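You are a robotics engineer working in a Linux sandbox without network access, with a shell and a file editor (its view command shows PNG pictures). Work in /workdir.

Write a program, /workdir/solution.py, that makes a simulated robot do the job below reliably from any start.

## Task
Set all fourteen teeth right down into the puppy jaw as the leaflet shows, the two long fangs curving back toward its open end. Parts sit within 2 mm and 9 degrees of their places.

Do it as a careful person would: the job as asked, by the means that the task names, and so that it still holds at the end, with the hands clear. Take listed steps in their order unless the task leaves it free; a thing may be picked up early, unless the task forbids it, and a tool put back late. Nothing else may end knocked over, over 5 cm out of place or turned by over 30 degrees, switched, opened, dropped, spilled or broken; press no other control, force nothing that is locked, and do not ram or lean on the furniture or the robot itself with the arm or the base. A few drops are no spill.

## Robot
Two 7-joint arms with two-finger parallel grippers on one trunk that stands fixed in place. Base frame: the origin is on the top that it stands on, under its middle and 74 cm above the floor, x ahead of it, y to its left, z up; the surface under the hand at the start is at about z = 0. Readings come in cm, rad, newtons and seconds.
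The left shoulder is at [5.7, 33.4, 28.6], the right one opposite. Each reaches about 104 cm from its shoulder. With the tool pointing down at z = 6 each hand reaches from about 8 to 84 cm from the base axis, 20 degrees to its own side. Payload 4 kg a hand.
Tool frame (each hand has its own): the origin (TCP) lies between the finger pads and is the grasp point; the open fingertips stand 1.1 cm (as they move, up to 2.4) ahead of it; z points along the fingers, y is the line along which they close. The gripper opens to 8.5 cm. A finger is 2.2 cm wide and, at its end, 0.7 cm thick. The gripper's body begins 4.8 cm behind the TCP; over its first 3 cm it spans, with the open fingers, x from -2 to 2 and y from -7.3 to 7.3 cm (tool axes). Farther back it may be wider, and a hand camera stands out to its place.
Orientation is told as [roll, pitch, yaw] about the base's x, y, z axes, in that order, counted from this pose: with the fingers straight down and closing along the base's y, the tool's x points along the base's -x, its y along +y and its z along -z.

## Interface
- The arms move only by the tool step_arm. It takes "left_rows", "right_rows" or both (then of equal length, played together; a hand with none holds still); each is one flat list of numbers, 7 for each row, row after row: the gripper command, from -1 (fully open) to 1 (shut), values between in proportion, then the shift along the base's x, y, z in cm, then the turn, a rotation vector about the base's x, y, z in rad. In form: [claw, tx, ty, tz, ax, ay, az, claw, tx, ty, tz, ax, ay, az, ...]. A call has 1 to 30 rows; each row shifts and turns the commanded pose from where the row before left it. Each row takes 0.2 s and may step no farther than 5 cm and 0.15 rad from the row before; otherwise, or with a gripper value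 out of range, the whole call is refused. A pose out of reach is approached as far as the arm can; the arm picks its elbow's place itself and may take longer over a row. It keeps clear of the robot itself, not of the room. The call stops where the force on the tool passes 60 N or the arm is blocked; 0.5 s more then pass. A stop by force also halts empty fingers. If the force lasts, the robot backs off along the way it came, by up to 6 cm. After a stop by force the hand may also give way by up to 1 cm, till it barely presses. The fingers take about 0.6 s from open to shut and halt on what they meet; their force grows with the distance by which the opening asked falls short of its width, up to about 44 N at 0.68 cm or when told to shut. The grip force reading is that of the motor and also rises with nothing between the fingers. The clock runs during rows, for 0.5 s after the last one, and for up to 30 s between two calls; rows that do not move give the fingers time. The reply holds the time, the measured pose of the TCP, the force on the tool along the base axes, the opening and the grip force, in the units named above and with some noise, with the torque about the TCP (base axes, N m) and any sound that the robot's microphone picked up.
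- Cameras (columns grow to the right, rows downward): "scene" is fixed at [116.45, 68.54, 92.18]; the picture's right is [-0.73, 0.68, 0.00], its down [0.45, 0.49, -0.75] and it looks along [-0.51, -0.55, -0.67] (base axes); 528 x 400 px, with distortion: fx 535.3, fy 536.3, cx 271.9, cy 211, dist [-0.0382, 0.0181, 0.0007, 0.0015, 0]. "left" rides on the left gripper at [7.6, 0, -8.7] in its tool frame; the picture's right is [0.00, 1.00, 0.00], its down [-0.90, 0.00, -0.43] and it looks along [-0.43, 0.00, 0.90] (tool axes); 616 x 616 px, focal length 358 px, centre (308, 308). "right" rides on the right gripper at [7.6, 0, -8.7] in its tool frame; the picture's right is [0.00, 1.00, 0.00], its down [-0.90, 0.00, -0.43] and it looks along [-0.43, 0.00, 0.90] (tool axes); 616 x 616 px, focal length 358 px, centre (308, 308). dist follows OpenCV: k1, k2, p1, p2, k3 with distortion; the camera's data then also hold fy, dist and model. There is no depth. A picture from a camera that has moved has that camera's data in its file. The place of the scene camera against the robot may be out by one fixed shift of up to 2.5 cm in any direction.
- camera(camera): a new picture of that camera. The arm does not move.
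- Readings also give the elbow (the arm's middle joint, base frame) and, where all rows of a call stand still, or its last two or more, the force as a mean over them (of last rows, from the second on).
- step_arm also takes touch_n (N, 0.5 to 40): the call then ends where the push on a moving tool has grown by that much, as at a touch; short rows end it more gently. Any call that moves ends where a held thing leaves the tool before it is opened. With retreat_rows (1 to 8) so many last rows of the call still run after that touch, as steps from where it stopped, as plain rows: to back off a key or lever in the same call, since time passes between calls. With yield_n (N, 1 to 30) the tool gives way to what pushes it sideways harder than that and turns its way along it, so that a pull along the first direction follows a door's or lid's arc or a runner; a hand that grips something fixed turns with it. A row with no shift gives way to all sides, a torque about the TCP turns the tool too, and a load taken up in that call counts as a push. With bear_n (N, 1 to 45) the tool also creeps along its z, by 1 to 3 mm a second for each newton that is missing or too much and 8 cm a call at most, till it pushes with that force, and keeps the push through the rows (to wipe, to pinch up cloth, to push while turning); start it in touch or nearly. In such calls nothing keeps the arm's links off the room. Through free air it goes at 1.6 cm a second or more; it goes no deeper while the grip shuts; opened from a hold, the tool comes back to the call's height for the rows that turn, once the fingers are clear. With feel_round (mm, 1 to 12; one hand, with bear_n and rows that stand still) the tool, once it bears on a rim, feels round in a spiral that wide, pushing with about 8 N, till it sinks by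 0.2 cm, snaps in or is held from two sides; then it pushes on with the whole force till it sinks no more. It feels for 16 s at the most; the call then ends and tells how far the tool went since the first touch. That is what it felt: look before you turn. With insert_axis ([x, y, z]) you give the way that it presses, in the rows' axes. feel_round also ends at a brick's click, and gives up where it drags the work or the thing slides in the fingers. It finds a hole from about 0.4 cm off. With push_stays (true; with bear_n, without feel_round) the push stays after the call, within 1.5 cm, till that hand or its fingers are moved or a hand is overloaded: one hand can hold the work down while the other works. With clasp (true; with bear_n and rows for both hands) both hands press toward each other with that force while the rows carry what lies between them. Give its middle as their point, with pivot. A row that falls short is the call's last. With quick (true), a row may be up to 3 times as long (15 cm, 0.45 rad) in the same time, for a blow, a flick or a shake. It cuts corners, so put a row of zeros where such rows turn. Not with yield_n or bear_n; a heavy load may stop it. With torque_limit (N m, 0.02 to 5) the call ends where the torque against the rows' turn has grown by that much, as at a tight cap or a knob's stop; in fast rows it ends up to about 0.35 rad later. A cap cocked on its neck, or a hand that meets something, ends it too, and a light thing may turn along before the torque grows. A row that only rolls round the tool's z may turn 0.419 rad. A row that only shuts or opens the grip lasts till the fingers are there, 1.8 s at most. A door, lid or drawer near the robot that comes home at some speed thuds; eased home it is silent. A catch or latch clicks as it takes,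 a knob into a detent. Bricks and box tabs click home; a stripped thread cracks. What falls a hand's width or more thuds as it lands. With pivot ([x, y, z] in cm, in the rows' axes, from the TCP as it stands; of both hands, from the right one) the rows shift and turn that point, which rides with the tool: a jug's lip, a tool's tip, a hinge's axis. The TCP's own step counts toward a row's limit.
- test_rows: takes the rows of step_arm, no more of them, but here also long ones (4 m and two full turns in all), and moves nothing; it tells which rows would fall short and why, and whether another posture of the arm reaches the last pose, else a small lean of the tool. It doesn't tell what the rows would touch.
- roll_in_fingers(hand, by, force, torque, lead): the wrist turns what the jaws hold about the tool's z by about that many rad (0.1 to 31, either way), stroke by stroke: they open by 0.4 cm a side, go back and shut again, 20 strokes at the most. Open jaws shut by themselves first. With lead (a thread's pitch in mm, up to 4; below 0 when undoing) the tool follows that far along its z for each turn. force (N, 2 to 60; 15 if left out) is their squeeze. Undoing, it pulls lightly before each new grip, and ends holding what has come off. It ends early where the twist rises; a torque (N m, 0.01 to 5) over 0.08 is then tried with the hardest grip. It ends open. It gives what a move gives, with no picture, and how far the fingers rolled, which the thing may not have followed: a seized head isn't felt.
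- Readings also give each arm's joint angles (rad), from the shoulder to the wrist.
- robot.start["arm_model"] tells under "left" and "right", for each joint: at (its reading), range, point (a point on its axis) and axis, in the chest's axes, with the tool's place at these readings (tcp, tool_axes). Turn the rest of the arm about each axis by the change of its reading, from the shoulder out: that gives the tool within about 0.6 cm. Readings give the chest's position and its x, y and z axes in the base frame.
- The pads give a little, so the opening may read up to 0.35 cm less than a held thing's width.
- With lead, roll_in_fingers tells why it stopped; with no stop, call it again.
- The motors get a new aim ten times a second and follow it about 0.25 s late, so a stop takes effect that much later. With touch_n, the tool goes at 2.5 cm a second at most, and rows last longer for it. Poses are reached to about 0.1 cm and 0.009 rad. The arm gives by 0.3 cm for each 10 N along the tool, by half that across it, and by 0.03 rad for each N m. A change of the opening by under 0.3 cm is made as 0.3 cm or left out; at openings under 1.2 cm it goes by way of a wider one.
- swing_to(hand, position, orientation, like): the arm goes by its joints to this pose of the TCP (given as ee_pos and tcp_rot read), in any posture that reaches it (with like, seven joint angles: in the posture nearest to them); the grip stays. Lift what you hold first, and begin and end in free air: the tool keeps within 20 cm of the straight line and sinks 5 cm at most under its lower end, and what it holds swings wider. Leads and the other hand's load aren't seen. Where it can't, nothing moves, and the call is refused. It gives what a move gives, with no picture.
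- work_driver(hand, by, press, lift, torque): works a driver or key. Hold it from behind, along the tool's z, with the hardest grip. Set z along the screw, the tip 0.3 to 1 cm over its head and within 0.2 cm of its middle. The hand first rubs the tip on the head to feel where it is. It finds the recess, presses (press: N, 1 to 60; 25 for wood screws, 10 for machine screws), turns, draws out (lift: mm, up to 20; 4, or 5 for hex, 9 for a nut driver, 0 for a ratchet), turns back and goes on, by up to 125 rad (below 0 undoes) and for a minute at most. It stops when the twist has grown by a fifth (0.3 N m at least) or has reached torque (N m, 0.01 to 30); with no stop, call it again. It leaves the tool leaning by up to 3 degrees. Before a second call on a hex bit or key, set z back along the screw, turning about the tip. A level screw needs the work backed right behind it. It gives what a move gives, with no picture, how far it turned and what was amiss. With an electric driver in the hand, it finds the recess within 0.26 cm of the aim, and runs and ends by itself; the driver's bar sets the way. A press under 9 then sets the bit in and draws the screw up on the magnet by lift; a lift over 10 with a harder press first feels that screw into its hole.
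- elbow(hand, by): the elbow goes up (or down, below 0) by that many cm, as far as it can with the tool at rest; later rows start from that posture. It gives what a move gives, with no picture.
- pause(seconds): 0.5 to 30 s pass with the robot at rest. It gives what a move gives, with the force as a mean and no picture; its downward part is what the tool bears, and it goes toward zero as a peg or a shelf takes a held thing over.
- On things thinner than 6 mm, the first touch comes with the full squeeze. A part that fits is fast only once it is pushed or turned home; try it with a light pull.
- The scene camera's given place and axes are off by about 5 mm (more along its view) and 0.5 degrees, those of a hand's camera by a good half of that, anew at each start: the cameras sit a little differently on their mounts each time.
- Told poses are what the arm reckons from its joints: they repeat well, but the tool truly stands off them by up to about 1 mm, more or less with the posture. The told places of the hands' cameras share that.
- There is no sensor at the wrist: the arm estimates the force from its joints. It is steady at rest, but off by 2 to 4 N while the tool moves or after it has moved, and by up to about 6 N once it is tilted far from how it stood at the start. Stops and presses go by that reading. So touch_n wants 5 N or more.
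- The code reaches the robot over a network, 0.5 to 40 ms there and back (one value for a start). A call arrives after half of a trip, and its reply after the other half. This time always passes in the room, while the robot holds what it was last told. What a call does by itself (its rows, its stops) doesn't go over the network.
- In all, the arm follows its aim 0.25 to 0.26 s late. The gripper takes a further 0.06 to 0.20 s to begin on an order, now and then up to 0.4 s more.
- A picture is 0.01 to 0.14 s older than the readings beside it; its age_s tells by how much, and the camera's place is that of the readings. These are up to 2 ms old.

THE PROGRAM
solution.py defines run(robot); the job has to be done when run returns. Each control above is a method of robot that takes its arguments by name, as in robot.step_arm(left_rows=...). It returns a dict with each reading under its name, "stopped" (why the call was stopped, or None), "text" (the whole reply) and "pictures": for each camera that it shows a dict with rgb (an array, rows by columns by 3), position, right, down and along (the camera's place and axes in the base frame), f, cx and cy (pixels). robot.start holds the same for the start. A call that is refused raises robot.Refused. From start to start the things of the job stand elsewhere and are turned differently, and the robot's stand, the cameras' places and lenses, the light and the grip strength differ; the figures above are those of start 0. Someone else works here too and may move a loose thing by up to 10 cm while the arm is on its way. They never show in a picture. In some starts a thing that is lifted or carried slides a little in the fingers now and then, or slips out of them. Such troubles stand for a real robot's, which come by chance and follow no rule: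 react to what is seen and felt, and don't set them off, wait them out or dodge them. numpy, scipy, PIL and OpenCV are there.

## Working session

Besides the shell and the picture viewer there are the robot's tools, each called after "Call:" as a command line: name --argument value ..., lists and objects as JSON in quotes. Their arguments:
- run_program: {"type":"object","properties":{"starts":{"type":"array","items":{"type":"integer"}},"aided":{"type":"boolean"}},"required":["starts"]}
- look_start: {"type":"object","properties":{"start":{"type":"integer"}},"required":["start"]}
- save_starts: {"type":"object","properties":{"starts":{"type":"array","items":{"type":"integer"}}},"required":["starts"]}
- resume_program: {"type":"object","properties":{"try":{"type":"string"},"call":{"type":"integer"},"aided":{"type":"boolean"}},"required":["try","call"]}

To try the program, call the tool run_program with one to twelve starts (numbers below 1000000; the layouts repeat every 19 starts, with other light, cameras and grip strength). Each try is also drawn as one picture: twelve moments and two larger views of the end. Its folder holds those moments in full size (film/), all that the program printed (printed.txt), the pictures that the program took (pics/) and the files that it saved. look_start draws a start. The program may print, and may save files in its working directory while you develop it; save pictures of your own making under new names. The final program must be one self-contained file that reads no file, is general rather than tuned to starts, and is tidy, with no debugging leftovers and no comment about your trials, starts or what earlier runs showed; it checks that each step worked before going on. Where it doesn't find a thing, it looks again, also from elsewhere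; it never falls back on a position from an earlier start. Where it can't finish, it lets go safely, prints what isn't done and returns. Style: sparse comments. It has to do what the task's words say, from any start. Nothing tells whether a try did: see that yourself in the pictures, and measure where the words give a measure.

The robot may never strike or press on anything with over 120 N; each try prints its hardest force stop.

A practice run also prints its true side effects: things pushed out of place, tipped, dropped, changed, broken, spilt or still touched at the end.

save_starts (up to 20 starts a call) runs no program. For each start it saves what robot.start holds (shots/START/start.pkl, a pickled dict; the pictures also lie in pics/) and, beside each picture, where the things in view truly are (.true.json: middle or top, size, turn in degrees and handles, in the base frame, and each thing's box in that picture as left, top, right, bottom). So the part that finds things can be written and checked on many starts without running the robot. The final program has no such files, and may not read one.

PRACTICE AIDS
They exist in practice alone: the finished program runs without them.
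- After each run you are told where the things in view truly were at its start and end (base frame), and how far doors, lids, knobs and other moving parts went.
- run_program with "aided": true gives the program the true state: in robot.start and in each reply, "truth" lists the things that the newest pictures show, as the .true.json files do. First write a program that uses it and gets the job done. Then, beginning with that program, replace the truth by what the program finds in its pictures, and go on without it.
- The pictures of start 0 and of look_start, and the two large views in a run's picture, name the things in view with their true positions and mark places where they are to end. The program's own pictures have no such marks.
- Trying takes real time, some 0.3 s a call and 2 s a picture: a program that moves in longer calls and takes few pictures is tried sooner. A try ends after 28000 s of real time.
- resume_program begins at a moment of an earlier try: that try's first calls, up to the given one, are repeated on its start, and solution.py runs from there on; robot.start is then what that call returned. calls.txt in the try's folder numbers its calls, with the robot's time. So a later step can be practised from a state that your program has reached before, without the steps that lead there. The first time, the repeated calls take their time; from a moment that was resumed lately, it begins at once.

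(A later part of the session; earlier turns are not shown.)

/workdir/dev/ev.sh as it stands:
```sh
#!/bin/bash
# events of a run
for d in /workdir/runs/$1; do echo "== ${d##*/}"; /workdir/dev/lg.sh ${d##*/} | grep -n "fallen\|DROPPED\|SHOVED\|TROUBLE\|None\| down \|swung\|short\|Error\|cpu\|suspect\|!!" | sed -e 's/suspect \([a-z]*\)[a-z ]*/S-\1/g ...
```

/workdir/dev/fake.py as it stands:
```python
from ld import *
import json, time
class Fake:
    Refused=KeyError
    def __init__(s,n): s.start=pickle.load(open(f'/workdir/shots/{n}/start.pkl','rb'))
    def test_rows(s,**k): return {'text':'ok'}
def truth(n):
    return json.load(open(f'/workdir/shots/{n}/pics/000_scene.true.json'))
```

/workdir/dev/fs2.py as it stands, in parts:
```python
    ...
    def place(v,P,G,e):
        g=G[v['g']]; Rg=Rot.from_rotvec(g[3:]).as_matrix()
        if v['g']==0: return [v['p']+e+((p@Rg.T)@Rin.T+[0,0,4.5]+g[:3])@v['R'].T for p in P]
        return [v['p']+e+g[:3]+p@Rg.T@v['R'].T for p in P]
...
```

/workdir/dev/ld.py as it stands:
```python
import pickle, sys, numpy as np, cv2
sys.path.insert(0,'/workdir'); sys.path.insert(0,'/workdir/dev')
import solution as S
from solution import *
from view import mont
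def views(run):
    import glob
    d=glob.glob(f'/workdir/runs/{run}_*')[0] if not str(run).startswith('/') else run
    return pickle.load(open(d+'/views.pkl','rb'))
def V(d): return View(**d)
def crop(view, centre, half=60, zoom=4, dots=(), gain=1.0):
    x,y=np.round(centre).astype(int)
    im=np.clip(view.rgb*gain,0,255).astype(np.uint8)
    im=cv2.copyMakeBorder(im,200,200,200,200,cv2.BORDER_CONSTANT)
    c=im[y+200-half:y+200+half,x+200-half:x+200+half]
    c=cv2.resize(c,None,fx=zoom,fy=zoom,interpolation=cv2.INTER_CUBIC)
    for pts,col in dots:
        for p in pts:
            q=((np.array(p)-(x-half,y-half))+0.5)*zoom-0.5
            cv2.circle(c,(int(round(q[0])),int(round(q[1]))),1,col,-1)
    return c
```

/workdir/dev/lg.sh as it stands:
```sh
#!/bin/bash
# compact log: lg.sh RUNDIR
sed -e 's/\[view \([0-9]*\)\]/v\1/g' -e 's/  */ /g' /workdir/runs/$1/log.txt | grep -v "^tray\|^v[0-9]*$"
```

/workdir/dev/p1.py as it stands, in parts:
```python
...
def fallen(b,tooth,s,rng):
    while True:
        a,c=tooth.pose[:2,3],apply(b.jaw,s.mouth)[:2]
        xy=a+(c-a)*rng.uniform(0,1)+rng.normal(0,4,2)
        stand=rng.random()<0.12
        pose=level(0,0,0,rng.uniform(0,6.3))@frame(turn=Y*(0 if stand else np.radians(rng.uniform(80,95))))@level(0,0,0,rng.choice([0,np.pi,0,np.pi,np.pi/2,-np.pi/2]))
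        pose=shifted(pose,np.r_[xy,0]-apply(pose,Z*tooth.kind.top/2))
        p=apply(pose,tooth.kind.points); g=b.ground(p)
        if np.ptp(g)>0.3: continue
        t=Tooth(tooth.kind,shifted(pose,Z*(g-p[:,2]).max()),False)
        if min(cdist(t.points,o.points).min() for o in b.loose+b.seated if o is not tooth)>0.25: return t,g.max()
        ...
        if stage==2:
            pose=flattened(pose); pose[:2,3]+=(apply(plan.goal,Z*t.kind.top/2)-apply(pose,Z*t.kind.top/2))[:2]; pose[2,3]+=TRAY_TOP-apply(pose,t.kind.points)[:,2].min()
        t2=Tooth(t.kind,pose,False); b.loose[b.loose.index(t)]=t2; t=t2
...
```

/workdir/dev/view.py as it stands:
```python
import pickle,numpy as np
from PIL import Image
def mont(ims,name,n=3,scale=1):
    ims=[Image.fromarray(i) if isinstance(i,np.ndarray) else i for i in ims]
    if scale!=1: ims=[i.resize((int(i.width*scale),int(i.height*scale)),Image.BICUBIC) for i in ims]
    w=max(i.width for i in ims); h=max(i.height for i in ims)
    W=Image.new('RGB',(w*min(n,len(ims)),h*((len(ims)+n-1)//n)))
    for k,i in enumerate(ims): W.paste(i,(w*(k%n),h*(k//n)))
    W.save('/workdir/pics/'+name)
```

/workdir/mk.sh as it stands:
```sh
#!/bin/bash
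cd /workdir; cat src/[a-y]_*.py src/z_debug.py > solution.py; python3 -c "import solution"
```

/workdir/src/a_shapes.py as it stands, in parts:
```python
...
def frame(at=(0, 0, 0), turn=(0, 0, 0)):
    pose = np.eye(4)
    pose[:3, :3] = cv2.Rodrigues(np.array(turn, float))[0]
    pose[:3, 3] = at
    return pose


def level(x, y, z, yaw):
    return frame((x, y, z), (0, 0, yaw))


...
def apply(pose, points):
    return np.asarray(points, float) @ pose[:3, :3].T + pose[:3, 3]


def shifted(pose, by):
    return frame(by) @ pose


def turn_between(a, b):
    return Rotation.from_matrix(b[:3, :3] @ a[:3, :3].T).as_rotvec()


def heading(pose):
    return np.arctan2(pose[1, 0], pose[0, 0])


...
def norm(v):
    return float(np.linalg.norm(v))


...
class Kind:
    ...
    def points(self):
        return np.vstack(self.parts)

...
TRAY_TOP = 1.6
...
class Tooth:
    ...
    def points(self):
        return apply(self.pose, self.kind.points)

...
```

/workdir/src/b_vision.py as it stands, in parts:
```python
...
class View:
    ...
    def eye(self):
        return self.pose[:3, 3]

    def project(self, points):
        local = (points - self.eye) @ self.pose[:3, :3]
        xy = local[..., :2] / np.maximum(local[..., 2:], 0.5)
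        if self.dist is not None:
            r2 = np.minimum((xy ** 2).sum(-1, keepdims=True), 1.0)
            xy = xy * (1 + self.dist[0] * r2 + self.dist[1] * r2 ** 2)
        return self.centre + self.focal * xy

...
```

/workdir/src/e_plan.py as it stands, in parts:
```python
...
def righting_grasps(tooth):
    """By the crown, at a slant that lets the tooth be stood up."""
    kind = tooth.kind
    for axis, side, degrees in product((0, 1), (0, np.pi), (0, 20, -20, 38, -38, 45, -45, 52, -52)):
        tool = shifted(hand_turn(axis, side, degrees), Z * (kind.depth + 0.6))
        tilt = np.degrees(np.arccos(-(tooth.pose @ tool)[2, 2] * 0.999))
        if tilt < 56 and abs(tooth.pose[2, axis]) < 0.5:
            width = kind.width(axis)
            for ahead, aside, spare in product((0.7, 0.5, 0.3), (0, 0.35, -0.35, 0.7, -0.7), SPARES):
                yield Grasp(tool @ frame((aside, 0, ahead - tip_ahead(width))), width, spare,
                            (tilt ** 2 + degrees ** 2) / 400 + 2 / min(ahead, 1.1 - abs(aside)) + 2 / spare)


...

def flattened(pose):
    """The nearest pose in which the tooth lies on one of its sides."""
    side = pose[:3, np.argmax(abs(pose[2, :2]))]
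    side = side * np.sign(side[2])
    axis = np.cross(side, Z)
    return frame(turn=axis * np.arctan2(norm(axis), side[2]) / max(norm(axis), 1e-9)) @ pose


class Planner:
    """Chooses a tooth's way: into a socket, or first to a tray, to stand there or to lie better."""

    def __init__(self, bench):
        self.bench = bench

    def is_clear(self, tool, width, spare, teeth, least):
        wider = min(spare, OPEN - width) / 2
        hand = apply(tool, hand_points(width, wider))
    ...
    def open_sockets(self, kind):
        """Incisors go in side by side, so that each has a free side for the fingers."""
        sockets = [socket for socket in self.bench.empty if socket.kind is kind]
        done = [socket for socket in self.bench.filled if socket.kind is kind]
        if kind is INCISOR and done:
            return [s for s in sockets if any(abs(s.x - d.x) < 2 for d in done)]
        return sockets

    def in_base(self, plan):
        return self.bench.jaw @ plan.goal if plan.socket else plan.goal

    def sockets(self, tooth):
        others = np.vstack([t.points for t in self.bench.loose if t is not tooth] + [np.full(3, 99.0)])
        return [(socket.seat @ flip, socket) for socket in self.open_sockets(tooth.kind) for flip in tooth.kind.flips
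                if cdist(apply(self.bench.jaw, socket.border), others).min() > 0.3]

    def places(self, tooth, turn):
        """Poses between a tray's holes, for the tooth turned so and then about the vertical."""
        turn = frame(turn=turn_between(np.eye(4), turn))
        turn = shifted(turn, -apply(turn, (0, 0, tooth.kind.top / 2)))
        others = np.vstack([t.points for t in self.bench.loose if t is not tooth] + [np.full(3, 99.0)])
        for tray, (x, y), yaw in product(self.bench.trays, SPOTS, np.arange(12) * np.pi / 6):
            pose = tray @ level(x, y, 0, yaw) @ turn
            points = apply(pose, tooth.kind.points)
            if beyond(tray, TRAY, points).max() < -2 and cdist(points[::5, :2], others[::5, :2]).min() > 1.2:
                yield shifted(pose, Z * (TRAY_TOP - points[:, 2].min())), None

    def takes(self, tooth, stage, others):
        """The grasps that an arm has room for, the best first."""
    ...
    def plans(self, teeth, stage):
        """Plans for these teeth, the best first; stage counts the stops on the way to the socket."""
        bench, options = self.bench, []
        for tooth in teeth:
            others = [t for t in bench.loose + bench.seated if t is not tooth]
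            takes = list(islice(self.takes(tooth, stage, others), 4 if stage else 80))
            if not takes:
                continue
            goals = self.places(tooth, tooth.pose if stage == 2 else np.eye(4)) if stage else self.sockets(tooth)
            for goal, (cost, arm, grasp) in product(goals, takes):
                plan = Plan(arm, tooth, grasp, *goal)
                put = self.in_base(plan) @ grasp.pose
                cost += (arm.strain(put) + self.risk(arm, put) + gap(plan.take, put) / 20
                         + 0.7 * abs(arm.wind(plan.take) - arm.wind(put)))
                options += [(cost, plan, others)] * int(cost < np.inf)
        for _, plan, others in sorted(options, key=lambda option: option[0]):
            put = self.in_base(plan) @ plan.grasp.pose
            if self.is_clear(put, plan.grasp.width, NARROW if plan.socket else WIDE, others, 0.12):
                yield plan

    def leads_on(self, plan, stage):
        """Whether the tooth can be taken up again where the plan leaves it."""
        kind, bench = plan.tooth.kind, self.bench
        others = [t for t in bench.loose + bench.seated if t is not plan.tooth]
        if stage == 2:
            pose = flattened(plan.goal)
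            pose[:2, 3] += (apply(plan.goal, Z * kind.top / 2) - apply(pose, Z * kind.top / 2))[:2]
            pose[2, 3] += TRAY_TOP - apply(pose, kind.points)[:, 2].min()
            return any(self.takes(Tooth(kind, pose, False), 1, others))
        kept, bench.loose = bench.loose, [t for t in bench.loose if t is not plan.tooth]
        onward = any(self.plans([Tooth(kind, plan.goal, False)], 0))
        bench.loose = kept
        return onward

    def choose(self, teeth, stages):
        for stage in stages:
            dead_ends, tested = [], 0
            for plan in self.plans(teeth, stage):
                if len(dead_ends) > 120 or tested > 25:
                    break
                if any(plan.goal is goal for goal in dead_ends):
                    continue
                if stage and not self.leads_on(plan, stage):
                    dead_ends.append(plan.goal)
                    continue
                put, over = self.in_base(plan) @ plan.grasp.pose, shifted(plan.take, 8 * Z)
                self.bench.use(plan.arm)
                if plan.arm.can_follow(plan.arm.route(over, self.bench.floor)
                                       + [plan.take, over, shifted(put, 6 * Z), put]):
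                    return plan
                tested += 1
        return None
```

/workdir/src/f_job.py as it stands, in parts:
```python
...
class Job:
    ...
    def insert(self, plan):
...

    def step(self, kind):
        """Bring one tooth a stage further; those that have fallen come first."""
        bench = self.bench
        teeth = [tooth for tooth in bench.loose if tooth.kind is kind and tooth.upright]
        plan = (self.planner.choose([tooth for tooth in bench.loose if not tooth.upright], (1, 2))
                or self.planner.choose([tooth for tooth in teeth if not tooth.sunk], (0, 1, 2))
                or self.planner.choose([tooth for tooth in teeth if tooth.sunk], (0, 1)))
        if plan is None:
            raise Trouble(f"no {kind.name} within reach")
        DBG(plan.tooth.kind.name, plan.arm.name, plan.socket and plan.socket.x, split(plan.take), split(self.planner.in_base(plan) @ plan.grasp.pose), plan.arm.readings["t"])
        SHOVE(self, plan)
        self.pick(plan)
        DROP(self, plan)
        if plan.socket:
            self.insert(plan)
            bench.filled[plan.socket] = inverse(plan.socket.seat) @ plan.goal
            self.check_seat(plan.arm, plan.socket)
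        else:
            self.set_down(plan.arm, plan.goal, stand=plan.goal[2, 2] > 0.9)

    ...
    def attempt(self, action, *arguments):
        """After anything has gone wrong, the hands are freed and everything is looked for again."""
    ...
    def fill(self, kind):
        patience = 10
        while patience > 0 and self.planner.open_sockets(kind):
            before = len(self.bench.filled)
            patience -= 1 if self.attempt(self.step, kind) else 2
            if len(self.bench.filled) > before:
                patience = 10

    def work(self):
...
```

Call:
run_program --starts '[5,11]' --aided true

```text
start 5: the program ran to its end; ended at 1804 s after 1200 calls; force stops 0; side effects: none; picture: runs/015_start5/film.png
truly, at the start (base frame, cm): puppy jaw middle [60.7, 27.1, 2.2], turned 46.0 degrees; incisor tooth middle [37.8, 5.1, 2.6], turned 35.0 degrees; incisor tooth middle [43.2, 18.1, 2.6], turned 35.0 degrees; incisor tooth middle [47.0, 2.4, 2.6], turned 35.0 degrees; canine tooth middle [38.2, 14.8, 4.1], turned 35.0 degrees; small cheek tooth middle [42.1, -1.0, 2.6], turned 35.0 degrees; medium cheek tooth middle [47.5, 12.0, 2.8], turned 35.0 degrees; large cheek tooth middle [42.6, 8.5, 2.9], turned 35.0 degrees; incisor tooth middle [77.7, 32.9, 2.6], turned 42.0 degrees; incisor tooth middle [77.1, 42.4, 2.6], turned 42.0 degrees; incisor tooth middle [76.5, 52.0, 2.6], turned 42.0 degrees; canine tooth middle [86.5, 41.0, 4.1], turned 42.0 degrees; small cheek tooth middle [67.6, 44.0, 2.6], turned 42.0 degrees; medium cheek tooth middle [82.2, 36.9, 2.8], turned 42.0 degrees; large cheek tooth middle [81.6, 46.5, 2.9], turned 42.0 degrees; puppy jaw leaflet middle [38.6, 49.5, 13.3], turned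 40.0 degrees
truly, at the end (base frame, cm): puppy jaw middle [60.7, 27.1, 2.2], turned 46.0 degrees; incisor tooth middle [37.8, 5.1, 2.6], turned 35.0 degrees; incisor tooth middle [47.5, 7.1, 2.2], turned 105.0 degrees; incisor tooth middle [47.0, 2.4, 2.6], turned 35.0 degrees; canine tooth middle [38.2, 14.8, 4.1], turned 35.0 degrees; small cheek tooth middle [58.3, 21.8, 4.7], turned 46.0 degrees; medium cheek tooth middle [55.1, 24.1, 4.9], turned 46.0 degrees; large cheek tooth middle [51.0, 27.0, 5.0], turned 45.0 degrees; incisor tooth middle [77.7, 32.9, 2.6], turned 42.0 degrees; incisor tooth middle [77.1, 42.4, 2.6], turned 42.0 degrees; incisor tooth middle [76.5, 52.0, 2.6], turned 42.0 degrees; canine tooth middle [86.5, 41.0, 4.1], turned 42.0 degrees; small cheek tooth middle [66.0, 29.7, 4.7], turned 46.0 degrees; medium cheek tooth middle [63.5, 32.9, 4.9], turned 45.0 degrees; large cheek tooth middle [60.5, 36.8, 5.0], turned 46.0 degrees; puppy jaw leaflet middle [38.6, 49.5, 13.3], turned 40.0 degrees
Gave up: dropped for a test.
Not done: the incisor at (-3.9, -9.2) cm of the jaw.
Not done: the incisor at (3.9, -9.2) cm of the jaw.
Not done: the incisor at (-2.34, -9.75) cm of the jaw.
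Not done: the incisor at (2.34, -9.75) cm of the jaw.
Not done: the incisor at (-0.78, -10.0) cm of the jaw.
Not done: the incisor at (0.78, -10.0) cm of the jaw.
Not done: the fang at (-5.6, -6.7) cm of the jaw.
Not done: the fang at (5.6, -6.7) cm of the jaw.

start 11: the program ran to its end; ended at 3978 s after 2575 calls; force stops 0; side effects: none; picture: runs/015_start11/film.png
truly, at the start (base frame, cm): puppy jaw middle [53.9, 6.2, 2.2], turned -84.0 degrees; incisor tooth middle [48.8, -23.7, 2.6], turned 95.0 degrees; incisor tooth middle [40.2, -12.5, 2.6], turned 95.0 degrees; incisor tooth middle [55.7, -17.0, 2.6], turned 95.0 degrees; canine tooth middle [40.6, -18.5, 4.1], turned 95.0 degrees; small cheek tooth middle [56.3, -23.0, 2.6], turned 95.0 degrees; medium cheek tooth middle [47.7, -11.8, 2.8], turned 95.0 degrees; large cheek tooth middle [48.3, -17.7, 2.9], turned 95.0 degrees; incisor tooth middle [57.4, 30.4, 2.6], turned 109.0 degrees; incisor tooth middle [48.4, 33.7, 2.6], turned 109.0 degrees; incisor tooth middle [39.3, 37.0, 2.6], turned 109.0 degrees; canine tooth middle [53.4, 41.7, 4.1], turned 109.0 degrees; small cheek tooth middle [43.2, 25.6, 2.6], turned 109.0 degrees; medium cheek tooth middle [55.5, 36.1, 2.8], turned 109.0 degrees; large cheek tooth middle [46.4, 39.4, 2.9], turned 109.0 degrees; puppy jaw parts tray middle [48.4, 33.7, 0.8], turned 109.0 degrees
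truly, at the end (base frame, cm): puppy jaw middle [53.9, 6.2, 2.2], turned -84.0 degrees; incisor tooth middle [48.9, -23.7, 2.6], turned 95.0 degrees; incisor tooth middle [40.3, -12.4, 2.6], turned 95.0 degrees; incisor tooth middle [55.8, -17.0, 2.6], turned 95.0 degrees; canine tooth middle [40.6, -18.4, 4.1], turned 95.0 degrees; small cheek tooth middle [56.3, -23.0, 2.6], turned 95.0 degrees; medium cheek tooth middle [47.7, -11.7, 2.8], turned 95.0 degrees; large cheek tooth middle [51.9, -14.3, 3.5], turned 153.0 degrees; incisor tooth middle [57.4, 30.4, 2.6], turned 109.0 degrees; incisor tooth middle [48.4, 33.7, 2.6], turned 109.0 degrees; incisor tooth middle [39.3, 37.0, 2.6], turned 109.0 degrees; canine tooth middle [53.4, 41.7, 4.1], turned 109.0 degrees; small cheek tooth middle [43.2, 25.6, 2.6], turned 109.0 degrees; medium cheek tooth middle [55.5, 36.1, 2.8], turned 109.0 degrees; large cheek tooth middle [46.4, 39.4, 2.9], turned 109.0 degrees; teal t-shirt middle [46.6, -54.6, 4.6], its own corners (two of the hem, then the upper outer ends) [[50.9, -44.8, 0.2], [49.0, -48.0, 0.1], [42.6, -45.0, 3.0], [44.1, -45.0, 0.4]], the middle of its top edge [44.5, -60.5, 7.9], 13% lying open
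Gave up: dropped for a test.
Not done: the large cheek tooth at (-6.8, 6.8) cm of the jaw.
Not done: the large cheek tooth at (6.8, 6.8) cm of the jaw.
Not done: the medium cheek tooth at (-6.1, 1.9) cm of the jaw.
Not done: the medium cheek tooth at (6.1, 1.9) cm of the jaw.
Not done: the small cheek tooth at (-5.5, -2.1) cm of the jaw.
Not done: the small cheek tooth at (5.5, -2.1) cm of the jaw.
Not done: the incisor at (-3.9, -9.2) cm of the jaw.
Not done: the incisor at (3.9, -9.2) cm of the jaw.
Not done: the incisor at (-2.34, -9.75) cm of the jaw.
Not done: the incisor at (2.34, -9.75) cm of the jaw.
Not done: the incisor at (-0.78, -10.0) cm of the jaw.
Not done: the incisor at (0.78, -10.0) cm of the jaw.
Not done: the fang at (-5.6, -6.7) cm of the jaw.
Not done: the fang at (5.6, -6.7) cm of the jaw.
```

```bash
cd /workdir; dev/ev.sh '015_*' 26; grep -n "DROPS\|drops" src/z_debug.py
```

```text
== 015_start11
6:DROPPED large  [ 52.37 -12.37 12.99]
27:v26 S-large[ 56.03 -13.78 2.2 ]
28:v29 fallen large  [ 57.33 -12.88 3.44] [-0.02 0.88 -0.48] 6.50 0.95
29:large  right None [ 57.23 -12.85 5.29 -0.02 0. 3.12] [ 51.72 -14.2 5.32 -0.02 -0. -3.06] 151.20
31: grip 1.67 1.74 [ 0.1 -1.2 0.8] down [ 0.01 0. -0.93] [-0.6 0. 2. ]
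32:v33 fallen large  [ 51.87 -14.18 3.46] [-0.02 0.88 -0.48] 6.33 0.94
33:large  right None [ 51.77 -14.16 5.3 -0.02 -0. -3.06] [ 51.71 -14.21 5.32 -0.02 -0. -2.96] 188.70
35: grip 1.67 1.74 [-0.5 -0.1 0.2] down [ 0. -0.01 -0.81] [0.2 0.8 1.8]
36:v37 fallen large  [ 51.82 -14.16 3.46] [ 0.02 0.88 -0.48] 6.35 0.95
37:large  right None [ 51.74 -14.21 5.31 0.02 0. -2.95] [ 51.73 -14.28 5.32 0.02 0.01 -2.85] 227.20
39: grip 1.67 1.74 [-0.5 0.3 2. ] down [ 0.02 0.04 -0.87] [-0.5 -0.2 2. ]
40:v41 fallen large  [ 51.82 -14.11 3.46] [ 0.02 0.88 -0.48] 6.44 0.95
41:large  right None [ 51.74 -14.17 5.31 0.02 0.01 -2.84] [ 51.74 -14.29 5.32 0.02 0.01 -2.74] 266.40
43: grip 1.67 1.74 [-0.5 -0.5 1.6] down [ 0.03 -0.02 -0.88] [ 0.5 -1.2 0.6]
44:v45 fallen large  [ 51.79 -14.11 3.44] [ 0.02 0.88 -0.48] 6.47 0.94
45:large  right None [ 51.71 -14.18 5.29 0.02 0.01 -2.74] [ 51.75 -14.3 5.32 0.02 0.01 -2.63] 305.30
47: grip 1.67 1.74 [-0.6 0. 0.6] down [-0.03 -0.01 -0.95] [ 0. -0.7 1.5]
48:v49 fallen large  [ 51.76 -14.07 3.43] [ 0.02 0.88 -0.48] 6.25 0.94
49:large  right None [ 51.69 -14.15 5.28 0.02 0.01 -2.63] [ 51.76 -14.31 5.32 0.02 0.01 -2.53] 344.10
51: grip 1.67 1.74 [ 0.2 -0.3 0.9] down [ 0.07 0.05 -0.84] [ 0.4 -0.7 0.9]
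52:v53 fallen large  [ 51.8 -14.06 3.47] [ 0.02 0.88 -0.48] 6.16 0.95
53:large  right None [ 51.74 -14.14 5.32 0.02 0.01 -2.52] [ 51.77 -14.31 5.32 0.01 0.01 -2.42] 383.20
55: grip 1.67 1.74 [ 0. -0.4 0.3] down [ 0.04 -0. -0.9 ] [-0.7 -0.1 -0.2]
56:v57 fallen large  [ 51.7 -14.11 3.45] [-0.02 0.88 -0.47] 6.18 0.96
57:large  right None [ 51.61 -14.15 5.3 -0.01 -0.01 -2.41] [ 51.72 -14.27 5.32 -0.01 -0.01 -2.31] 422.00
59: grip 1.67 1.74 [-0.6 0. 1.2] down [ 0. 0.01 -0.93] [ 0.3 -0.5 1.2]
== 015_start5
53:DROPPED incisor [62.37 15.93 13.03]
74:v40 S-incisor[62.64 4.44 0.6 ]
75:v43 fallen incisor [62.66 4. 0.67] [1. 0.08 0.03] 2.34 0.95
76:incisor left None [62.88 3.87 2.66 -0.03 0.07 1.97] [45.84 14.98 4.29 -0.04 0.07 2.07] 286.60
78: grip 1.19 1.25 [-1.1 -0.5 0.3] down [ 0.02 -0.03 -0.94] [-0.3 -0.7 -0.1]
79:v47 fallen incisor [45.57 15.07 2.23] [-1. -0.07 0.03] 3.11 0.98
80:incisor left None [46.17 14.29 4.35 0.52 0.36 2.06] [43.17 1.01 4.54 -0.37 -0.83 2.72] 324.70
86:  down [ 0.02 -0.05 -0.98] [-0.7 0.1 -0.6]
87:v53 fallen incisor [45.02 0.16 3.42] [0. 0. 1.] 1.55 0.95
91:!! None | heard: thud
92:DROPPED incisor [60.13 11.71 13.18]
113:v66 S-incisor[56.75 6.8 0.6 ]
114:v69 fallen incisor [57.25 7.76 0.88] [ 0.19 0.89 -0.4 ] 2.82 0.83
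115:incisor left None [57.95 8.14 2.95 0.1 0.17 -2.1 ] [50.81 9.07 4.62 0.16 0.11 -2.52] 449.80
117: grip 1.39 1.42 [-1.9 0.7 -0.2] down [ 0.01 -0.05 -1.02] [-1.1 1.5 0.4]
118:v73 fallen incisor [49.56 8.59 2.15] [-0.02 1. 0. ] 3.20 0.96
119:incisor left None [49.68 8.76 4.15 -0.02 -0.02 -2.39] [47.61 7.24 4.22 -0.02 -0.01 -2.81] 491.90
121: grip 1.39 1.42 [-1.7 1.1 -0.4] down [ 0.05 -0.04 -0.99] [-1.4 0.3 1.3]
122:v77 fallen incisor [47.45 7.12 2.17] [-0.04 1. 0.01] 3.19 0.92
123:incisor left None [47.61 7.27 4.17 -0.04 -0.01 -2.79] [47.57 7.29 4.22 -0.04 -0.02 -2.69] 532.00
125: grip 1.39 1.42 [-0.6 0. 0.4] down [ 0.02 -0. -0.93] [-0.7 0.5 0.8]
126:v81 fallen incisor [47.48 7.06 2.26] [ 0.29 0.96 -0.03] 2.66 0.81
127:incisor left None [47.53 7.08 4.13 -0.01 0.03 2. ] [47.48 7.16 4.16 -0.01 0.02 2.1 ] 571.10
129: grip 3.80 3.80 [-0.7 0.2 -0.6] down [-0.03 -0.05 -0.92] [-0.4 1.9 1.1]
130:v85 fallen incisor [47.4 7.04 2.22] [ 0.24 0.97 -0.02] 2.76 0.81
131:incisor left None [47.43 7.06 4.09 -0.01 0.01 2.1 ] [47.46 7.15 4.14 -0.01 0.01 2.21] 608.00
20:DROPS = 0.25
39:    if plan.socket and rng.random() < DROPS and LAST.get("drops", 0) < 3:
40:        LAST["drops"] = LAST.get("drops", 0) + 1
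```

```bash
cd /workdir && python3 - <<'E'
def sub(f, a, b):
    t=open(f).read()
    assert t.count(a)==1, (f,a,t.count(a))
    open(f,'w').write(t.replace(a,b))
f='src/e_plan.py'
t=open(f).read()
i=t.index('def flattened'); j=t.index('class Planner')
t=t[:i]+'''def flattened(pose, most=np.pi):
    """Turned by at most so much toward lying on one of its sides, with the root a little lower."""
    roll = np.round(np.arctan2(pose[2, 1], -pose[2, 0]) / (np.pi / 2)) * np.pi / 2
    flat = level(0, 0, 0, np.arctan2(pose[1, 2], pose[0, 2])) @ frame(turn=Y * np.radians(82)) @ level(0, 0, 0, roll)
    turn = turn_between(pose, flat)
    return frame(turn=turn * min(1, most / max(norm(turn), 1e-9))) @ pose


def on_tray(kind, turn, place):
    """The pose of a tooth that is turned so and rests with its middle over the place."""
    pose = shifted(turn, place - apply(turn, Z * kind.top / 2))
    return shifted(pose, Z * (TRAY_TOP - apply(pose, kind.points)[:, 2].min()))


'''+t[j:]
open(f,'w').write(t)
sub(f,'''        turn = frame(turn=turn_between(np.eye(4), turn))
        turn = shifted(turn, -apply(turn, (0, 0, tooth.kind.top / 2)))
''','')
sub(f,'''            pose = tray @ level(x, y, 0, yaw) @ turn
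''','''            pose = on_tray(tooth.kind, level(0, 0, 0, heading(tray) + yaw) @ turn, apply(tray, (x, y, 0)))
''')
sub(f,'''                yield shifted(pose, Z * (TRAY_TOP - points[:, 2].min())), None
''','''                yield pose, None
''')
sub(f,'''            goals = self.places(tooth, tooth.pose if stage == 2 else np.eye(4)) if stage else self.sockets(tooth)
''','''            turn = flattened(tooth.pose, 0.65) if stage == 2 and not tooth.upright else np.eye(4)
            goals = self.places(tooth, turn) if stage else self.sockets(tooth)
''')
sub(f,'''            put = self.in_base(plan) @ plan.grasp.pose
            if self.is_clear(put,''','''            put = shifted(self.in_base(plan) @ plan.grasp.pose, Z * 0.6 * (stage == 2))
            if self.is_clear(put,''')
sub(f,'''        if stage == 2:
            pose = flattened(plan.goal)
            pose[:2, 3] += (apply(plan.goal, Z * kind.top / 2) - apply(pose, Z * kind.top / 2))[:2]
            pose[2, 3] += TRAY_TOP - apply(pose, kind.points)[:, 2].min()
            return any(self.takes(Tooth(kind, pose, False), 1, others))
        kept, bench.loose = bench.loose, [t for t in bench.loose if t is not plan.tooth]
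        onward = any(self.plans([Tooth(kind, plan.goal, False)], 0))
''','''        moved = Tooth(kind, plan.goal, False)
        if not moved.upright:
            moved.pose = on_tray(kind, flattened(moved.pose), moved.middle)
            return any(self.takes(moved, 1, others))
        kept, bench.loose = bench.loose, [t for t in bench.loose if t is not plan.tooth]
        onward = any(self.plans([moved], 0))
''')
sub(f,'def leads_on(self, plan, stage):','def leads_on(self, plan):')
sub(f,'self.leads_on(plan, stage)','self.leads_on(plan)')
sub(f,'product((0.7, 0.5, 0.3), (0, 0.35, -0.35, 0.7, -0.7), SPARES)','product((0.7, 0.5, 0.35, 0.2), (0, 0.35, -0.35, 0.7, -0.7, 0.85, -0.85), SPARES)')
f='src/f_job.py'
sub(f,'''    def step(self, kind):
        """Bring one tooth a stage further; those that have fallen come first."""
        bench = self.bench
        teeth = [tooth for tooth in bench.loose if tooth.kind is kind and tooth.upright]
        plan = (self.planner.choose([tooth for tooth in bench.loose if not tooth.upright], (1, 2))
                or self.planner.choose([tooth for tooth in teeth if not tooth.sunk], (0, 1, 2))
                or self.planner.choose([tooth for tooth in teeth if tooth.sunk], (0, 1)))
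''','''    def step(self, kind, fallen_first):
        """Bring one tooth a stage further."""
        bench, plan = self.bench, None
        for sunk in (not fallen_first, fallen_first):
            teeth = [tooth for tooth in bench.loose if tooth.kind is kind and tooth.sunk == sunk]
            plan = plan or self.planner.choose(teeth, (0, 1) if sunk else (0, 1, 2))
''')
sub(f,'''        patience = 10
        while patience > 0 and self.planner.open_sockets(kind):
            before = len(self.bench.filled)
            patience -= 1 if self.attempt(self.step, kind) else 2
            if len(self.bench.filled) > before:
                patience = 10
''','''        spent, most = 0, len(self.bench.filled)
        while spent < 12 and self.planner.open_sockets(kind):
            spent += 1 if self.attempt(self.step, kind, spent < 7) else 2
            if len(self.bench.filled) > most:
                spent, most = 0, len(self.bench.filled)
''')
sub(f,'''        if plan.socket:
            self.insert(plan)''','''        if plan.socket:
            self.insert(plan)''')
t=open('dev/p1.py').read()
t=t.replace("pose=flattened(pose); pose[:2,3]+=(apply(plan.goal,Z*t.kind.top/2)-apply(pose,Z*t.kind.top/2))[:2]; pose[2,3]+=TRAY_TOP-apply(pose,t.kind.points)[:,2].min()","pose=shifted(on_tray(t.kind,flattened(pose),apply(pose,Z*t.kind.top/2)),-0.08*Z)").replace("rng.uniform(80,95)","rng.choice([82,90,105,118])")
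open('dev/p1.py','w').write(t)
E
./mk.sh; cd dev; (timeout 550 python3 p1.py 3 40 > /tmp/p1a.txt 2>&1 &) ; timeout 550 python3 p1.py 4 40; sleep 20; cat /tmp/p1a.txt
```

```text
29 11 9 incis X 1s g=1.4 jaw-frame [ -7.45 -10.59] axis [-0.15  0.87 -0.47] up [-0.    0.88 -0.47] tray 14.2
Counter({'210': 19, '10': 16, '0': 4, 'X': 1})
3 3 8 incis X 1s g=0.0 jaw-frame [18.49 12.25] axis [-0.25 -0.97  0.  ] up [1. 0. 0.] tray 1.2
20 0 5 small X 0s g=0.0 jaw-frame [11.64 -3.72] axis [-0.09  0.88 -0.47] up [ 0.88  0.   -0.47] tray 9.5
26 8 8 incis X 0s g=0.0 jaw-frame [11.29 -8.13] axis [-0.28 -0.92 -0.26] up [-0.    0.97 -0.26] tray 12.2
Counter({'10': 18, '210': 15, '0': 4, 'X': 3})
```

Call:
run_program --starts '[5,11]' --aided true

```text
start 5: the program ran to its end; ended at 1144 s after 806 calls; force stops 0; side effects: none; picture: runs/016_start5/film.png
truly, at the start (base frame, cm): puppy jaw middle [60.7, 27.1, 2.2], turned 46.0 degrees; incisor tooth middle [37.8, 5.1, 2.6], turned 35.0 degrees; incisor tooth middle [43.2, 18.1, 2.6], turned 35.0 degrees; incisor tooth middle [47.0, 2.4, 2.6], turned 35.0 degrees; canine tooth middle [38.2, 14.8, 4.1], turned 35.0 degrees; small cheek tooth middle [42.1, -1.0, 2.6], turned 35.0 degrees; medium cheek tooth middle [47.5, 12.0, 2.8], turned 35.0 degrees; large cheek tooth middle [42.6, 8.5, 2.9], turned 35.0 degrees; incisor tooth middle [77.7, 32.9, 2.6], turned 42.0 degrees; incisor tooth middle [77.1, 42.4, 2.6], turned 42.0 degrees; incisor tooth middle [76.5, 52.0, 2.6], turned 42.0 degrees; canine tooth middle [86.5, 41.0, 4.1], turned 42.0 degrees; small cheek tooth middle [67.6, 44.0, 2.6], turned 42.0 degrees; medium cheek tooth middle [82.2, 36.9, 2.8], turned 42.0 degrees; large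 cheek tooth middle [81.6, 46.5, 2.9], turned 42.0 degrees; puppy jaw leaflet middle [38.6, 49.5, 13.3], turned 40.0 degrees
truly, at the end (base frame, cm): puppy jaw middle [60.7, 27.1, 2.2], turned 46.0 degrees; incisor tooth middle [67.3, 19.7, 4.7], turned 46.0 degrees; incisor tooth middle [64.5, 18.0, 4.7], turned 46.0 degrees; incisor tooth middle [66.0, 18.8, 4.7], turned 46.0 degrees; canine tooth middle [61.4, 18.6, 5.8], turned 46.0 degrees; small cheek tooth middle [58.3, 21.8, 4.7], turned 46.0 degrees; medium cheek tooth middle [55.0, 24.1, 4.9], turned 46.0 degrees; large cheek tooth middle [51.0, 27.1, 5.0], turned 46.0 degrees; incisor tooth middle [68.4, 20.8, 4.7], turned 45.0 degrees; incisor tooth middle [69.3, 22.1, 4.7], turned 46.0 degrees; incisor tooth middle [69.9, 23.6, 4.7], turned -135.0 degrees; canine tooth middle [69.2, 26.7, 5.8], turned 45.0 degrees; small cheek tooth middle [66.0, 29.7, 4.7], turned 46.0 degrees; medium cheek tooth middle [63.5, 32.9, 4.9], turned 46.0 degrees; large cheek tooth middle [60.5, 36.8, 5.0], turned 46.0 degrees; puppy jaw leaflet middle [37.8, 50.0, 13.3], turned 41.0 degrees

start 11: the program ran to its end; ended at 1079 s after 724 calls; force stops 0; side effects: none; picture: runs/016_start11/film.png
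truly, at the start (base frame, cm): puppy jaw middle [53.9, 6.2, 2.2], turned -84.0 degrees; incisor tooth middle [48.8, -23.7, 2.6], turned 95.0 degrees; incisor tooth middle [40.2, -12.5, 2.6], turned 95.0 degrees; incisor tooth middle [55.7, -17.0, 2.6], turned 95.0 degrees; canine tooth middle [40.6, -18.5, 4.1], turned 95.0 degrees; small cheek tooth middle [56.3, -23.0, 2.6], turned 95.0 degrees; medium cheek tooth middle [47.7, -11.8, 2.8], turned 95.0 degrees; large cheek tooth middle [48.3, -17.7, 2.9], turned 95.0 degrees; incisor tooth middle [57.4, 30.4, 2.6], turned 109.0 degrees; incisor tooth middle [48.4, 33.7, 2.6], turned 109.0 degrees; incisor tooth middle [39.3, 37.0, 2.6], turned 109.0 degrees; canine tooth middle [53.4, 41.7, 4.1], turned 109.0 degrees; small cheek tooth middle [43.2, 25.6, 2.6], turned 109.0 degrees; medium cheek tooth middle [55.5, 36.1, 2.8], turned 109.0 degrees; large cheek tooth middle [46.4, 39.4, 2.9], turned 109.0 degrees; puppy jaw parts tray middle [48.4, 33.7, 0.8], turned 109.0 degrees
truly, at the end (base frame, cm): puppy jaw middle [53.9, 6.2, 2.2], turned -84.0 degrees; incisor tooth middle [44.2, 4.5, 4.7], turned 96.0 degrees; incisor tooth middle [45.3, 1.5, 4.7], turned 96.0 degrees; incisor tooth middle [44.5, 2.9, 4.7], turned 95.0 degrees; canine tooth middle [48.1, 0.0, 5.8], turned -85.0 degrees; small cheek tooth middle [52.5, 0.6, 4.7], turned 96.0 degrees; medium cheek tooth middle [56.5, 0.3, 4.9], turned 95.0 degrees; large cheek tooth middle [61.5, 0.1, 5.0], turned 96.0 degrees; incisor tooth middle [44.0, 6.0, 4.7], turned 95.0 degrees; incisor tooth middle [44.1, 7.6, 4.7], turned 95.0 degrees; incisor tooth middle [44.5, 9.2, 4.7], turned 96.0 degrees; canine tooth middle [47.0, 11.1, 5.8], turned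 -85.0 degrees; small cheek tooth middle [51.4, 11.5, 4.7], turned 96.0 degrees; medium cheek tooth middle [55.3, 12.5, 4.9], turned 96.0 degrees; large cheek tooth middle [60.2, 13.7, 5.0], turned 95.0 degrees; teal t-shirt middle [46.6, -54.6, 4.6], its own corners (two of the hem, then the upper outer ends) [[50.9, -44.8, 0.2], [49.0, -48.0, 0.1], [42.6, -45.0, 3.0], [44.1, -45.0, 0.4]], the middle of its top edge [44.5, -60.5, 7.9], 13% lying open
```

```bash
cd /workdir; dev/ev.sh '016_*' 45
```

```text
== 016_start11
12:SHOVED tray 5.27 8.16
14:TROUBLE the large  is not where it was
35:!! None | heard: thud
36:DROPPED medium  [54.16 19.43 13.08]
57:v42 S-medium[54.49 21.15 0.6 ]
58:v45 fallen medium  [54.47 22.71 0.75] [-0.99 -0. 0.14] 4.09 0.92
59:medium  left None [54.39 23.62 2.59 -0.76 -0.06 1.64] [53.64 27.5 4.83 0.65 -0.13 1.38] 288.90
65:  down [-0.02 -0.02 -0.91] [ 2.6 -0.1 0.3]
66:v51 fallen medium  [53.98 29.13 3.62] [-0. -0. 1.] 2.22 0.96
78:DROPPED small  [43.49 25.19 12.98]
99:v66 S-small[44.04 16.84 0.6 ]
100:v69 fallen small  [45.29 17.42 0.69] [-0.99 0.02 0.13] 2.88 0.89
101:small  left None [44.55 18.01 2.75 0.08 -0.11 2.16] [45.95 27.06 4.31 0.1 -0.1 2.49] 438.60
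103: grip 3.67 3.70 [ 1.1 -0.9 -0.5] down [ 0.01 -0.03 -0.91] [1.1 0.6 0.3]
104:v73 fallen small  [46.85 26.71 2.28] [-0.99 0.03 0.15] 3.79 0.91
105:small  left None [47.65 27.65 4.3 -0.58 0.48 -2.21] [52.25 28.57 4.98 0.22 -0.63 -2.81] 479.30
111:  down [ 0. -0.02 -0.93] [-0.5 -0.6 1.3]
112:v79 fallen small  [53.96 29.17 3.47] [-0. -0. 1.] 1.76 0.92
116:DROPPED small  [53.88 28.7 12.92]
137:v91 S-small[51.99 24.17 0.6 ]
138:v94 fallen small  [52.9 22.42 0.69] [-0.99 -0.02 0.13] 4.15 0.88
139:small  left None [53.28 21.57 2.67 0.6 0.25 -1.2 ] [48.07 28.1 4.64 -0.59 0.52 -2.29] 600.90
141:TROUBLE the fingers met something
161:v106 S-small[52.2 23.75 0.6 ]
162:v109 fallen small  [52.89 22.42 0.67] [0.99 0.01 0.14] 3.95 0.90
171:small  right None [53.3 21.49 2.76 0.6 0.25 -1.19] [ 51.3 -18.62 4.75 -0.64 -0.46 -0.94] 724.10
177:  down [ 0.02 0.02 -0.88] [ 0.7 -0.4 -2.2]
178:v118 fallen small  [ 52.49 -20.12 3.46] [-0. 0. 1.] 1.61 0.95
228:SHOVED jaw 4.51 -12.14
273:cpu 56 s, 152 views
== 016_start5
13:DROPPED large  [63.82 41.04 13.19]
34:v25 S-large[59.06 50.44 0.6 ]
35:v28 fallen large  [57.59 49.69 0.87] [-0.99 0. 0.15] 6.74 0.94
36:large  left None [57.68 49.75 2.51 -0. -0. -2.62] [72.74 43.32 4.13 0. -0.01 -2.92] 141.60
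38:TROUBLE the fingers met something
58:v40 S-large[58.73 50.13 0.6 ]
59:v43 fallen large  [57.57 49.68 0.9 ] [-0.99 0.01 0.15] 6.69 0.95
60:large  left None [57.65 49.75 2.54 -0.01 -0.01 -2.62] [72.74 43.32 4.13 0. -0.01 -2.92] 208.70
62: grip 3.89 3.91 [-0.4 1.5 -0.1] down [ 0.05 0.02 -0.92] [-0.4 1.2 0.6]
63:v47 fallen large  [72.74 43.36 2.51] [-0.99 0.01 0.17] 7.98 0.95
64:large  left None [72.22 43.26 4.13 0.16 -0.72 -2.91] [44.4 12.58 4.6 0.27 0.61 2.72] 251.20
70:  down [-0.01 -0.03 -0.92] [1.8 0.2 1.2]
71:v53 fallen large  [43.06 13.18 3.79] [-0. 0. 1.] 2.83 0.96
73:SHOVED tray 6.05 2.54
75:TROUBLE the large  is not where it was
95:v66 S-large[43.49 12.91 2.2 ]
96:v69 fallen large  [43.05 13.16 3.79] [-0. 0. 1.] 2.93 0.98
98:SHOVED tray 4.17 -14.16
100:TROUBLE the large  is not where it was
120:v85 S-large[43.79 13.84 2.2 ]
121:v88 fallen large  [43.06 13.15 3.78] [0. 0. 1.] 2.87 0.97
122: S-large[42.93 11.87 2.2 ]
142:DROPPED medium  [65.44 36. 13.27]
163:v106 S-medium[67.53 37.51 0.6 ]
164:v109 fallen medium  [66.61 36.5 1.63] [-0.74 0.04 0.67] 4.31 0.82
165:medium  left None [66.54 36.52 3.41 0.09 -0.15 -2.36] [44.31 13.33 4.89 -0.07 0.66 -3.04] 583.40
171:  down [ 0. -0.02 -0.97] [-0.1 0.4 0.1]
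172:v115 fallen medium  [43.08 13.16 3.62] [-0. -0. 1.] 2.35 0.95
184:DROPPED small  [67.23 38.24 13.07]
189:TROUBLE the small  is not where it was
209:v137 S-small[65.98 40.2 2. ]
210:v140 fallen small  [66.6 41.11 2.22] [0.92 0.02 0.4 ] 4.14 0.96
211:small  left None [66.78 41.42 4.37 -0.31 0.21 -2.24] [68.52 40.7 4.64 0.18 -0.77 -2.91] 755.50
217:  down [-0. -0.04 -0.7 ] [-2.8 1. -0.2]
218:v146 fallen small  [70.27 41.01 3.42] [-0. -0.01 1. ] 1.77 0.97
320:cpu 65 s, 182 views
```

```bash
cd /workdir && grep -n "touch_n" runs/016_start11/trace.txt | awk -F't=' '{split($2,a," "); if (a[1]>600 && a[1]<745) print}' | cut -c1-260; grep "touch_n" runs/016_start5/trace.txt | awk -F't=' '{split($2,a," "); if (a[1]>141 && a[1]<225) print}' | cut -c1-260; dev/lg.sh 016_start5 | sed -n '184,190p;285,322p' | cut -c1-150
```

```text
236:298 t=615.6 left n=9 {'touch_n': 10} [53.29 21.62  4.53  0.6   0.25 -1.2 ] F=[1.3 1.8 1.1] w=3.67 q=[ 0.92  1.28  1.05  1.19 -0.46  1.47 -1.98] 
239:298 t=618.6 left n=4 {'touch_n': 8} [53.3  21.58  3.37  0.59  0.25 -1.2 ] F=[ 0.8  0.6 -1.7] w=3.67 q=[ 0.92  1.29  1.04  1.2  -0.47  1.44 -1.98] stopped in row 4 (left hand): the force on the tool changed by as much as was asked; the commanded pose now li
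259:346 t=701.5 right n=8 {'touch_n': 10} [ 56.24 -22.95   7.3    0.     0.    -3.03] F=[ 0.  -0.6  0.4] w=2.97 q=[ 0.22  0.74  0.04  1.59 -0.04  0.82 -0.04] 
262:346 t=704.4 right n=5 {'touch_n': 8} [ 56.21 -22.98   4.99  -0.    -0.    -3.04] F=[ 0.6 -0.7  1.3] w=2.97 q=[ 0.23  0.78  0.05  1.6  -0.04  0.77 -0.05] 
267:351 t=713.2 right n=6 {'touch_n': 8} [52.46  0.48  9.18  0.    0.   -3.05] F=[-0.5  0.5  0.7] w=1.35 q=[ 0.66  0.82  0.07  1.33 -0.07  0.99 -0.48] 
270:351 t=717.2 right n=10 {'touch_n': 6} [52.42  0.49  7.94  0.    0.   -3.05] F=[ 0.6 -0.5  1.2] w=1.35 q=[ 0.66  0.84  0.07  1.34 -0.07  0.97 -0.48] 
271:351 t=718.5 right n=4 {'touch_n': 6} [52.43  0.53  7.12  0.   -0.   -3.05] F=[-0.8 -1.   4.4] w=1.35 q=[ 0.66  0.85  0.07  1.34 -0.07  0.95 -0.48] 
277:358 t=733.8 right n=10 {'touch_n': 10} [53.28 21.58  4.45  0.6   0.25 -1.19] F=[ 0.2 -0.8  3. ] w=3.67 q=[ 0.37  1.27 -0.67  0.9  -0.    0.93  1.39] 
280:358 t=736.6 right n=4 {'touch_n': 8} [53.4  21.48  3.22  0.58  0.25 -1.19] F=[-0.7 -2.5  9.1] w=3.67 q=[ 0.38  1.29 -0.66  0.89  0.01  0.92  1.39] 
94 t=151.3 left n=9 {'touch_n': 10} [57.7  49.71  4.74  0.01 -0.01 -2.62] F=[0.2 0.9 0.5] w=5.51 q=[-0.27  0.83  0.08  1.49 -0.07  0.82 -0.14] 
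94 t=154.0 left n=5 {'touch_n': 8} [57.67 49.73  4.18 -0.   -0.01 -2.62] F=[ 0.3  0.9 -0.3] w=5.51 q=[-0.28  0.84  0.07  1.49 -0.08  0.81 -0.14] stopped in row 3 (left hand): the force on the tool changed by as much as was asked; the commanded pose now lies on
145 t=218.3 left n=9 {'touch_n': 10} [57.64 49.81  4.75 -0.01 -0.01 -2.62] F=[-0.6  2.3 -0.3] w=5.51 q=[-0.23  0.83  0.16  1.49 -0.18  0.83 -0.05] 
145 t=221.3 left n=5 {'touch_n': 8} [57.69 49.82  2.57 -0.01 -0.01 -2.61] F=[0.5 1.3 0.7] w=5.51 q=[-0.23  0.87  0.16  1.49 -0.19  0.79 -0.06] 
DROPPED small cheek tooth [67.23 38.24 13.07]
TROUBLE dropped for a test
v121 jaw 14 of 10 + 4 [60.68 27.2 4.42] 45.99
small cheek tooth left 5.50 [66.93 41.55 4.95 0. 0. 2.33] [66.01 29.7 7.1 -0. 0. 2.37] 699.20
v126 tooth [66.89 41.19 0.67] [-0.04 -0.36 -0.01] 43.73 0.59
TROUBLE the small cheek tooth is not where it was
v128 jaw 14 of 10 + 4 [60.69 27.16 4.43] 46.00
 grip 1.85 1.83 [-0.1 -0.4 1.6]
v172 held 1.85 [-0.06 0.05 0.11] [-0.54 0.65 0.4 ] 0.87
 truth-est [-0.12 0.18 0.09] jaw 12 of 2 + 11 [60.68 27.14 4.41] 46.00
 in [-0.02 0.02 -0.1 ] [-2.1 0. 6.3] 1.85
v173 jaw 10 of 1 + 11 [60.66 27.15 4.39] 46.04
 seated -0.02 0.95 1.00
fang left 5.60 [85.66 41.96 5.44 -0.5 -0.46 2.32] [68.31 27.56 7.15 -0.46 -0.48 2.37] 1078.80
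v174 tooth [86.76 40.76 0.7 ] [ 0.06 -0.07 0.01] 42.47 0.99
 grip 1.85 1.83 [-1.8 1.8 0.3]
v175 held 1.85 [-0.68 -0.08 0.8 ] [0.23 0.66 0.41] 0.70
 truth-est [-0.38 0.26 1.15] jaw 7 of 0 + 9 [60.68 27.13 4.41] 46.08
 in [ 0.08 0.01 -0.95] [-0.5 1. 2.4] 1.85
v176 held 1.85 [ 0.14 -0.1 0.13] [0.38 2.53 0.23] 0.59
 truth-est [-0.43 0.26 1.23] jaw 7 of 0 + 9 [60.7 27.11 4.41] 46.11
 in [ 0.07 -0.01 -0.5 ] [1.6 1.9 2. ] 1.85
v177 jaw 9 of 0 + 9 [60.7 27.12 4.42] 46.11
 seated 0.12 0.92 1.00
v181 jaw 14 of 0 + 14 [60.67 27.14 4.38] 45.90
 jaw 12 of 0 + 14 [60.66 27.15 4.4 ] 45.88
 jaw 12 of 0 + 14 [60.69 27.18 4.37] 45.89
 jaw 11 of 0 + 14 [60.61 27.15 4.36] 46.12
 socket large cheek tooth -6.80 4 0 0.91 0.03 1.00
 socket large cheek tooth 6.80 4 0 0.88 -0.03 1.00
 socket medium cheek tooth -6.10 4 0 0.83 0.01 1.00
 socket medium cheek tooth 6.10 4 0 0.76 0.00 1.00
 socket small cheek tooth -5.50 4 0 0.76 0.01 1.00
 socket small cheek tooth 5.50 4 0 0.70 0.01 1.00
 socket incisor -3.90 4 0 0.93 -0.01 0.94
 socket incisor 3.90 4 0 0.85 -0.04 0.94
 socket incisor -2.34 4 0 0.90 0.00 0.92
 socket incisor 2.34 4 0 0.85 -0.03 0.99
 socket incisor -0.78 4 0 0.89 0.04 0.95
 socket incisor 0.78 4 0 0.94 0.03 1.00
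 socket fang -5.60 4 0 0.90 0.02 1.00
 socket fang 5.60 4 0 0.86 -0.02 0.84
cpu 65 s, 182 views
```

```bash
cd /workdir/dev && python3 - <<'E'
from ld import *
vs=views('/workdir/runs/016_start5')
out=[]
for i in (172,175,176):
    v=V(vs[i]); out.append(crop(v,v.project(apply(v.tool,(0,0,2))),half=110,zoom=2))
cv2.imwrite('/workdir/pics/f1.png',np.hstack(out)[...,::-1])
E
```

```text
(no output)
```

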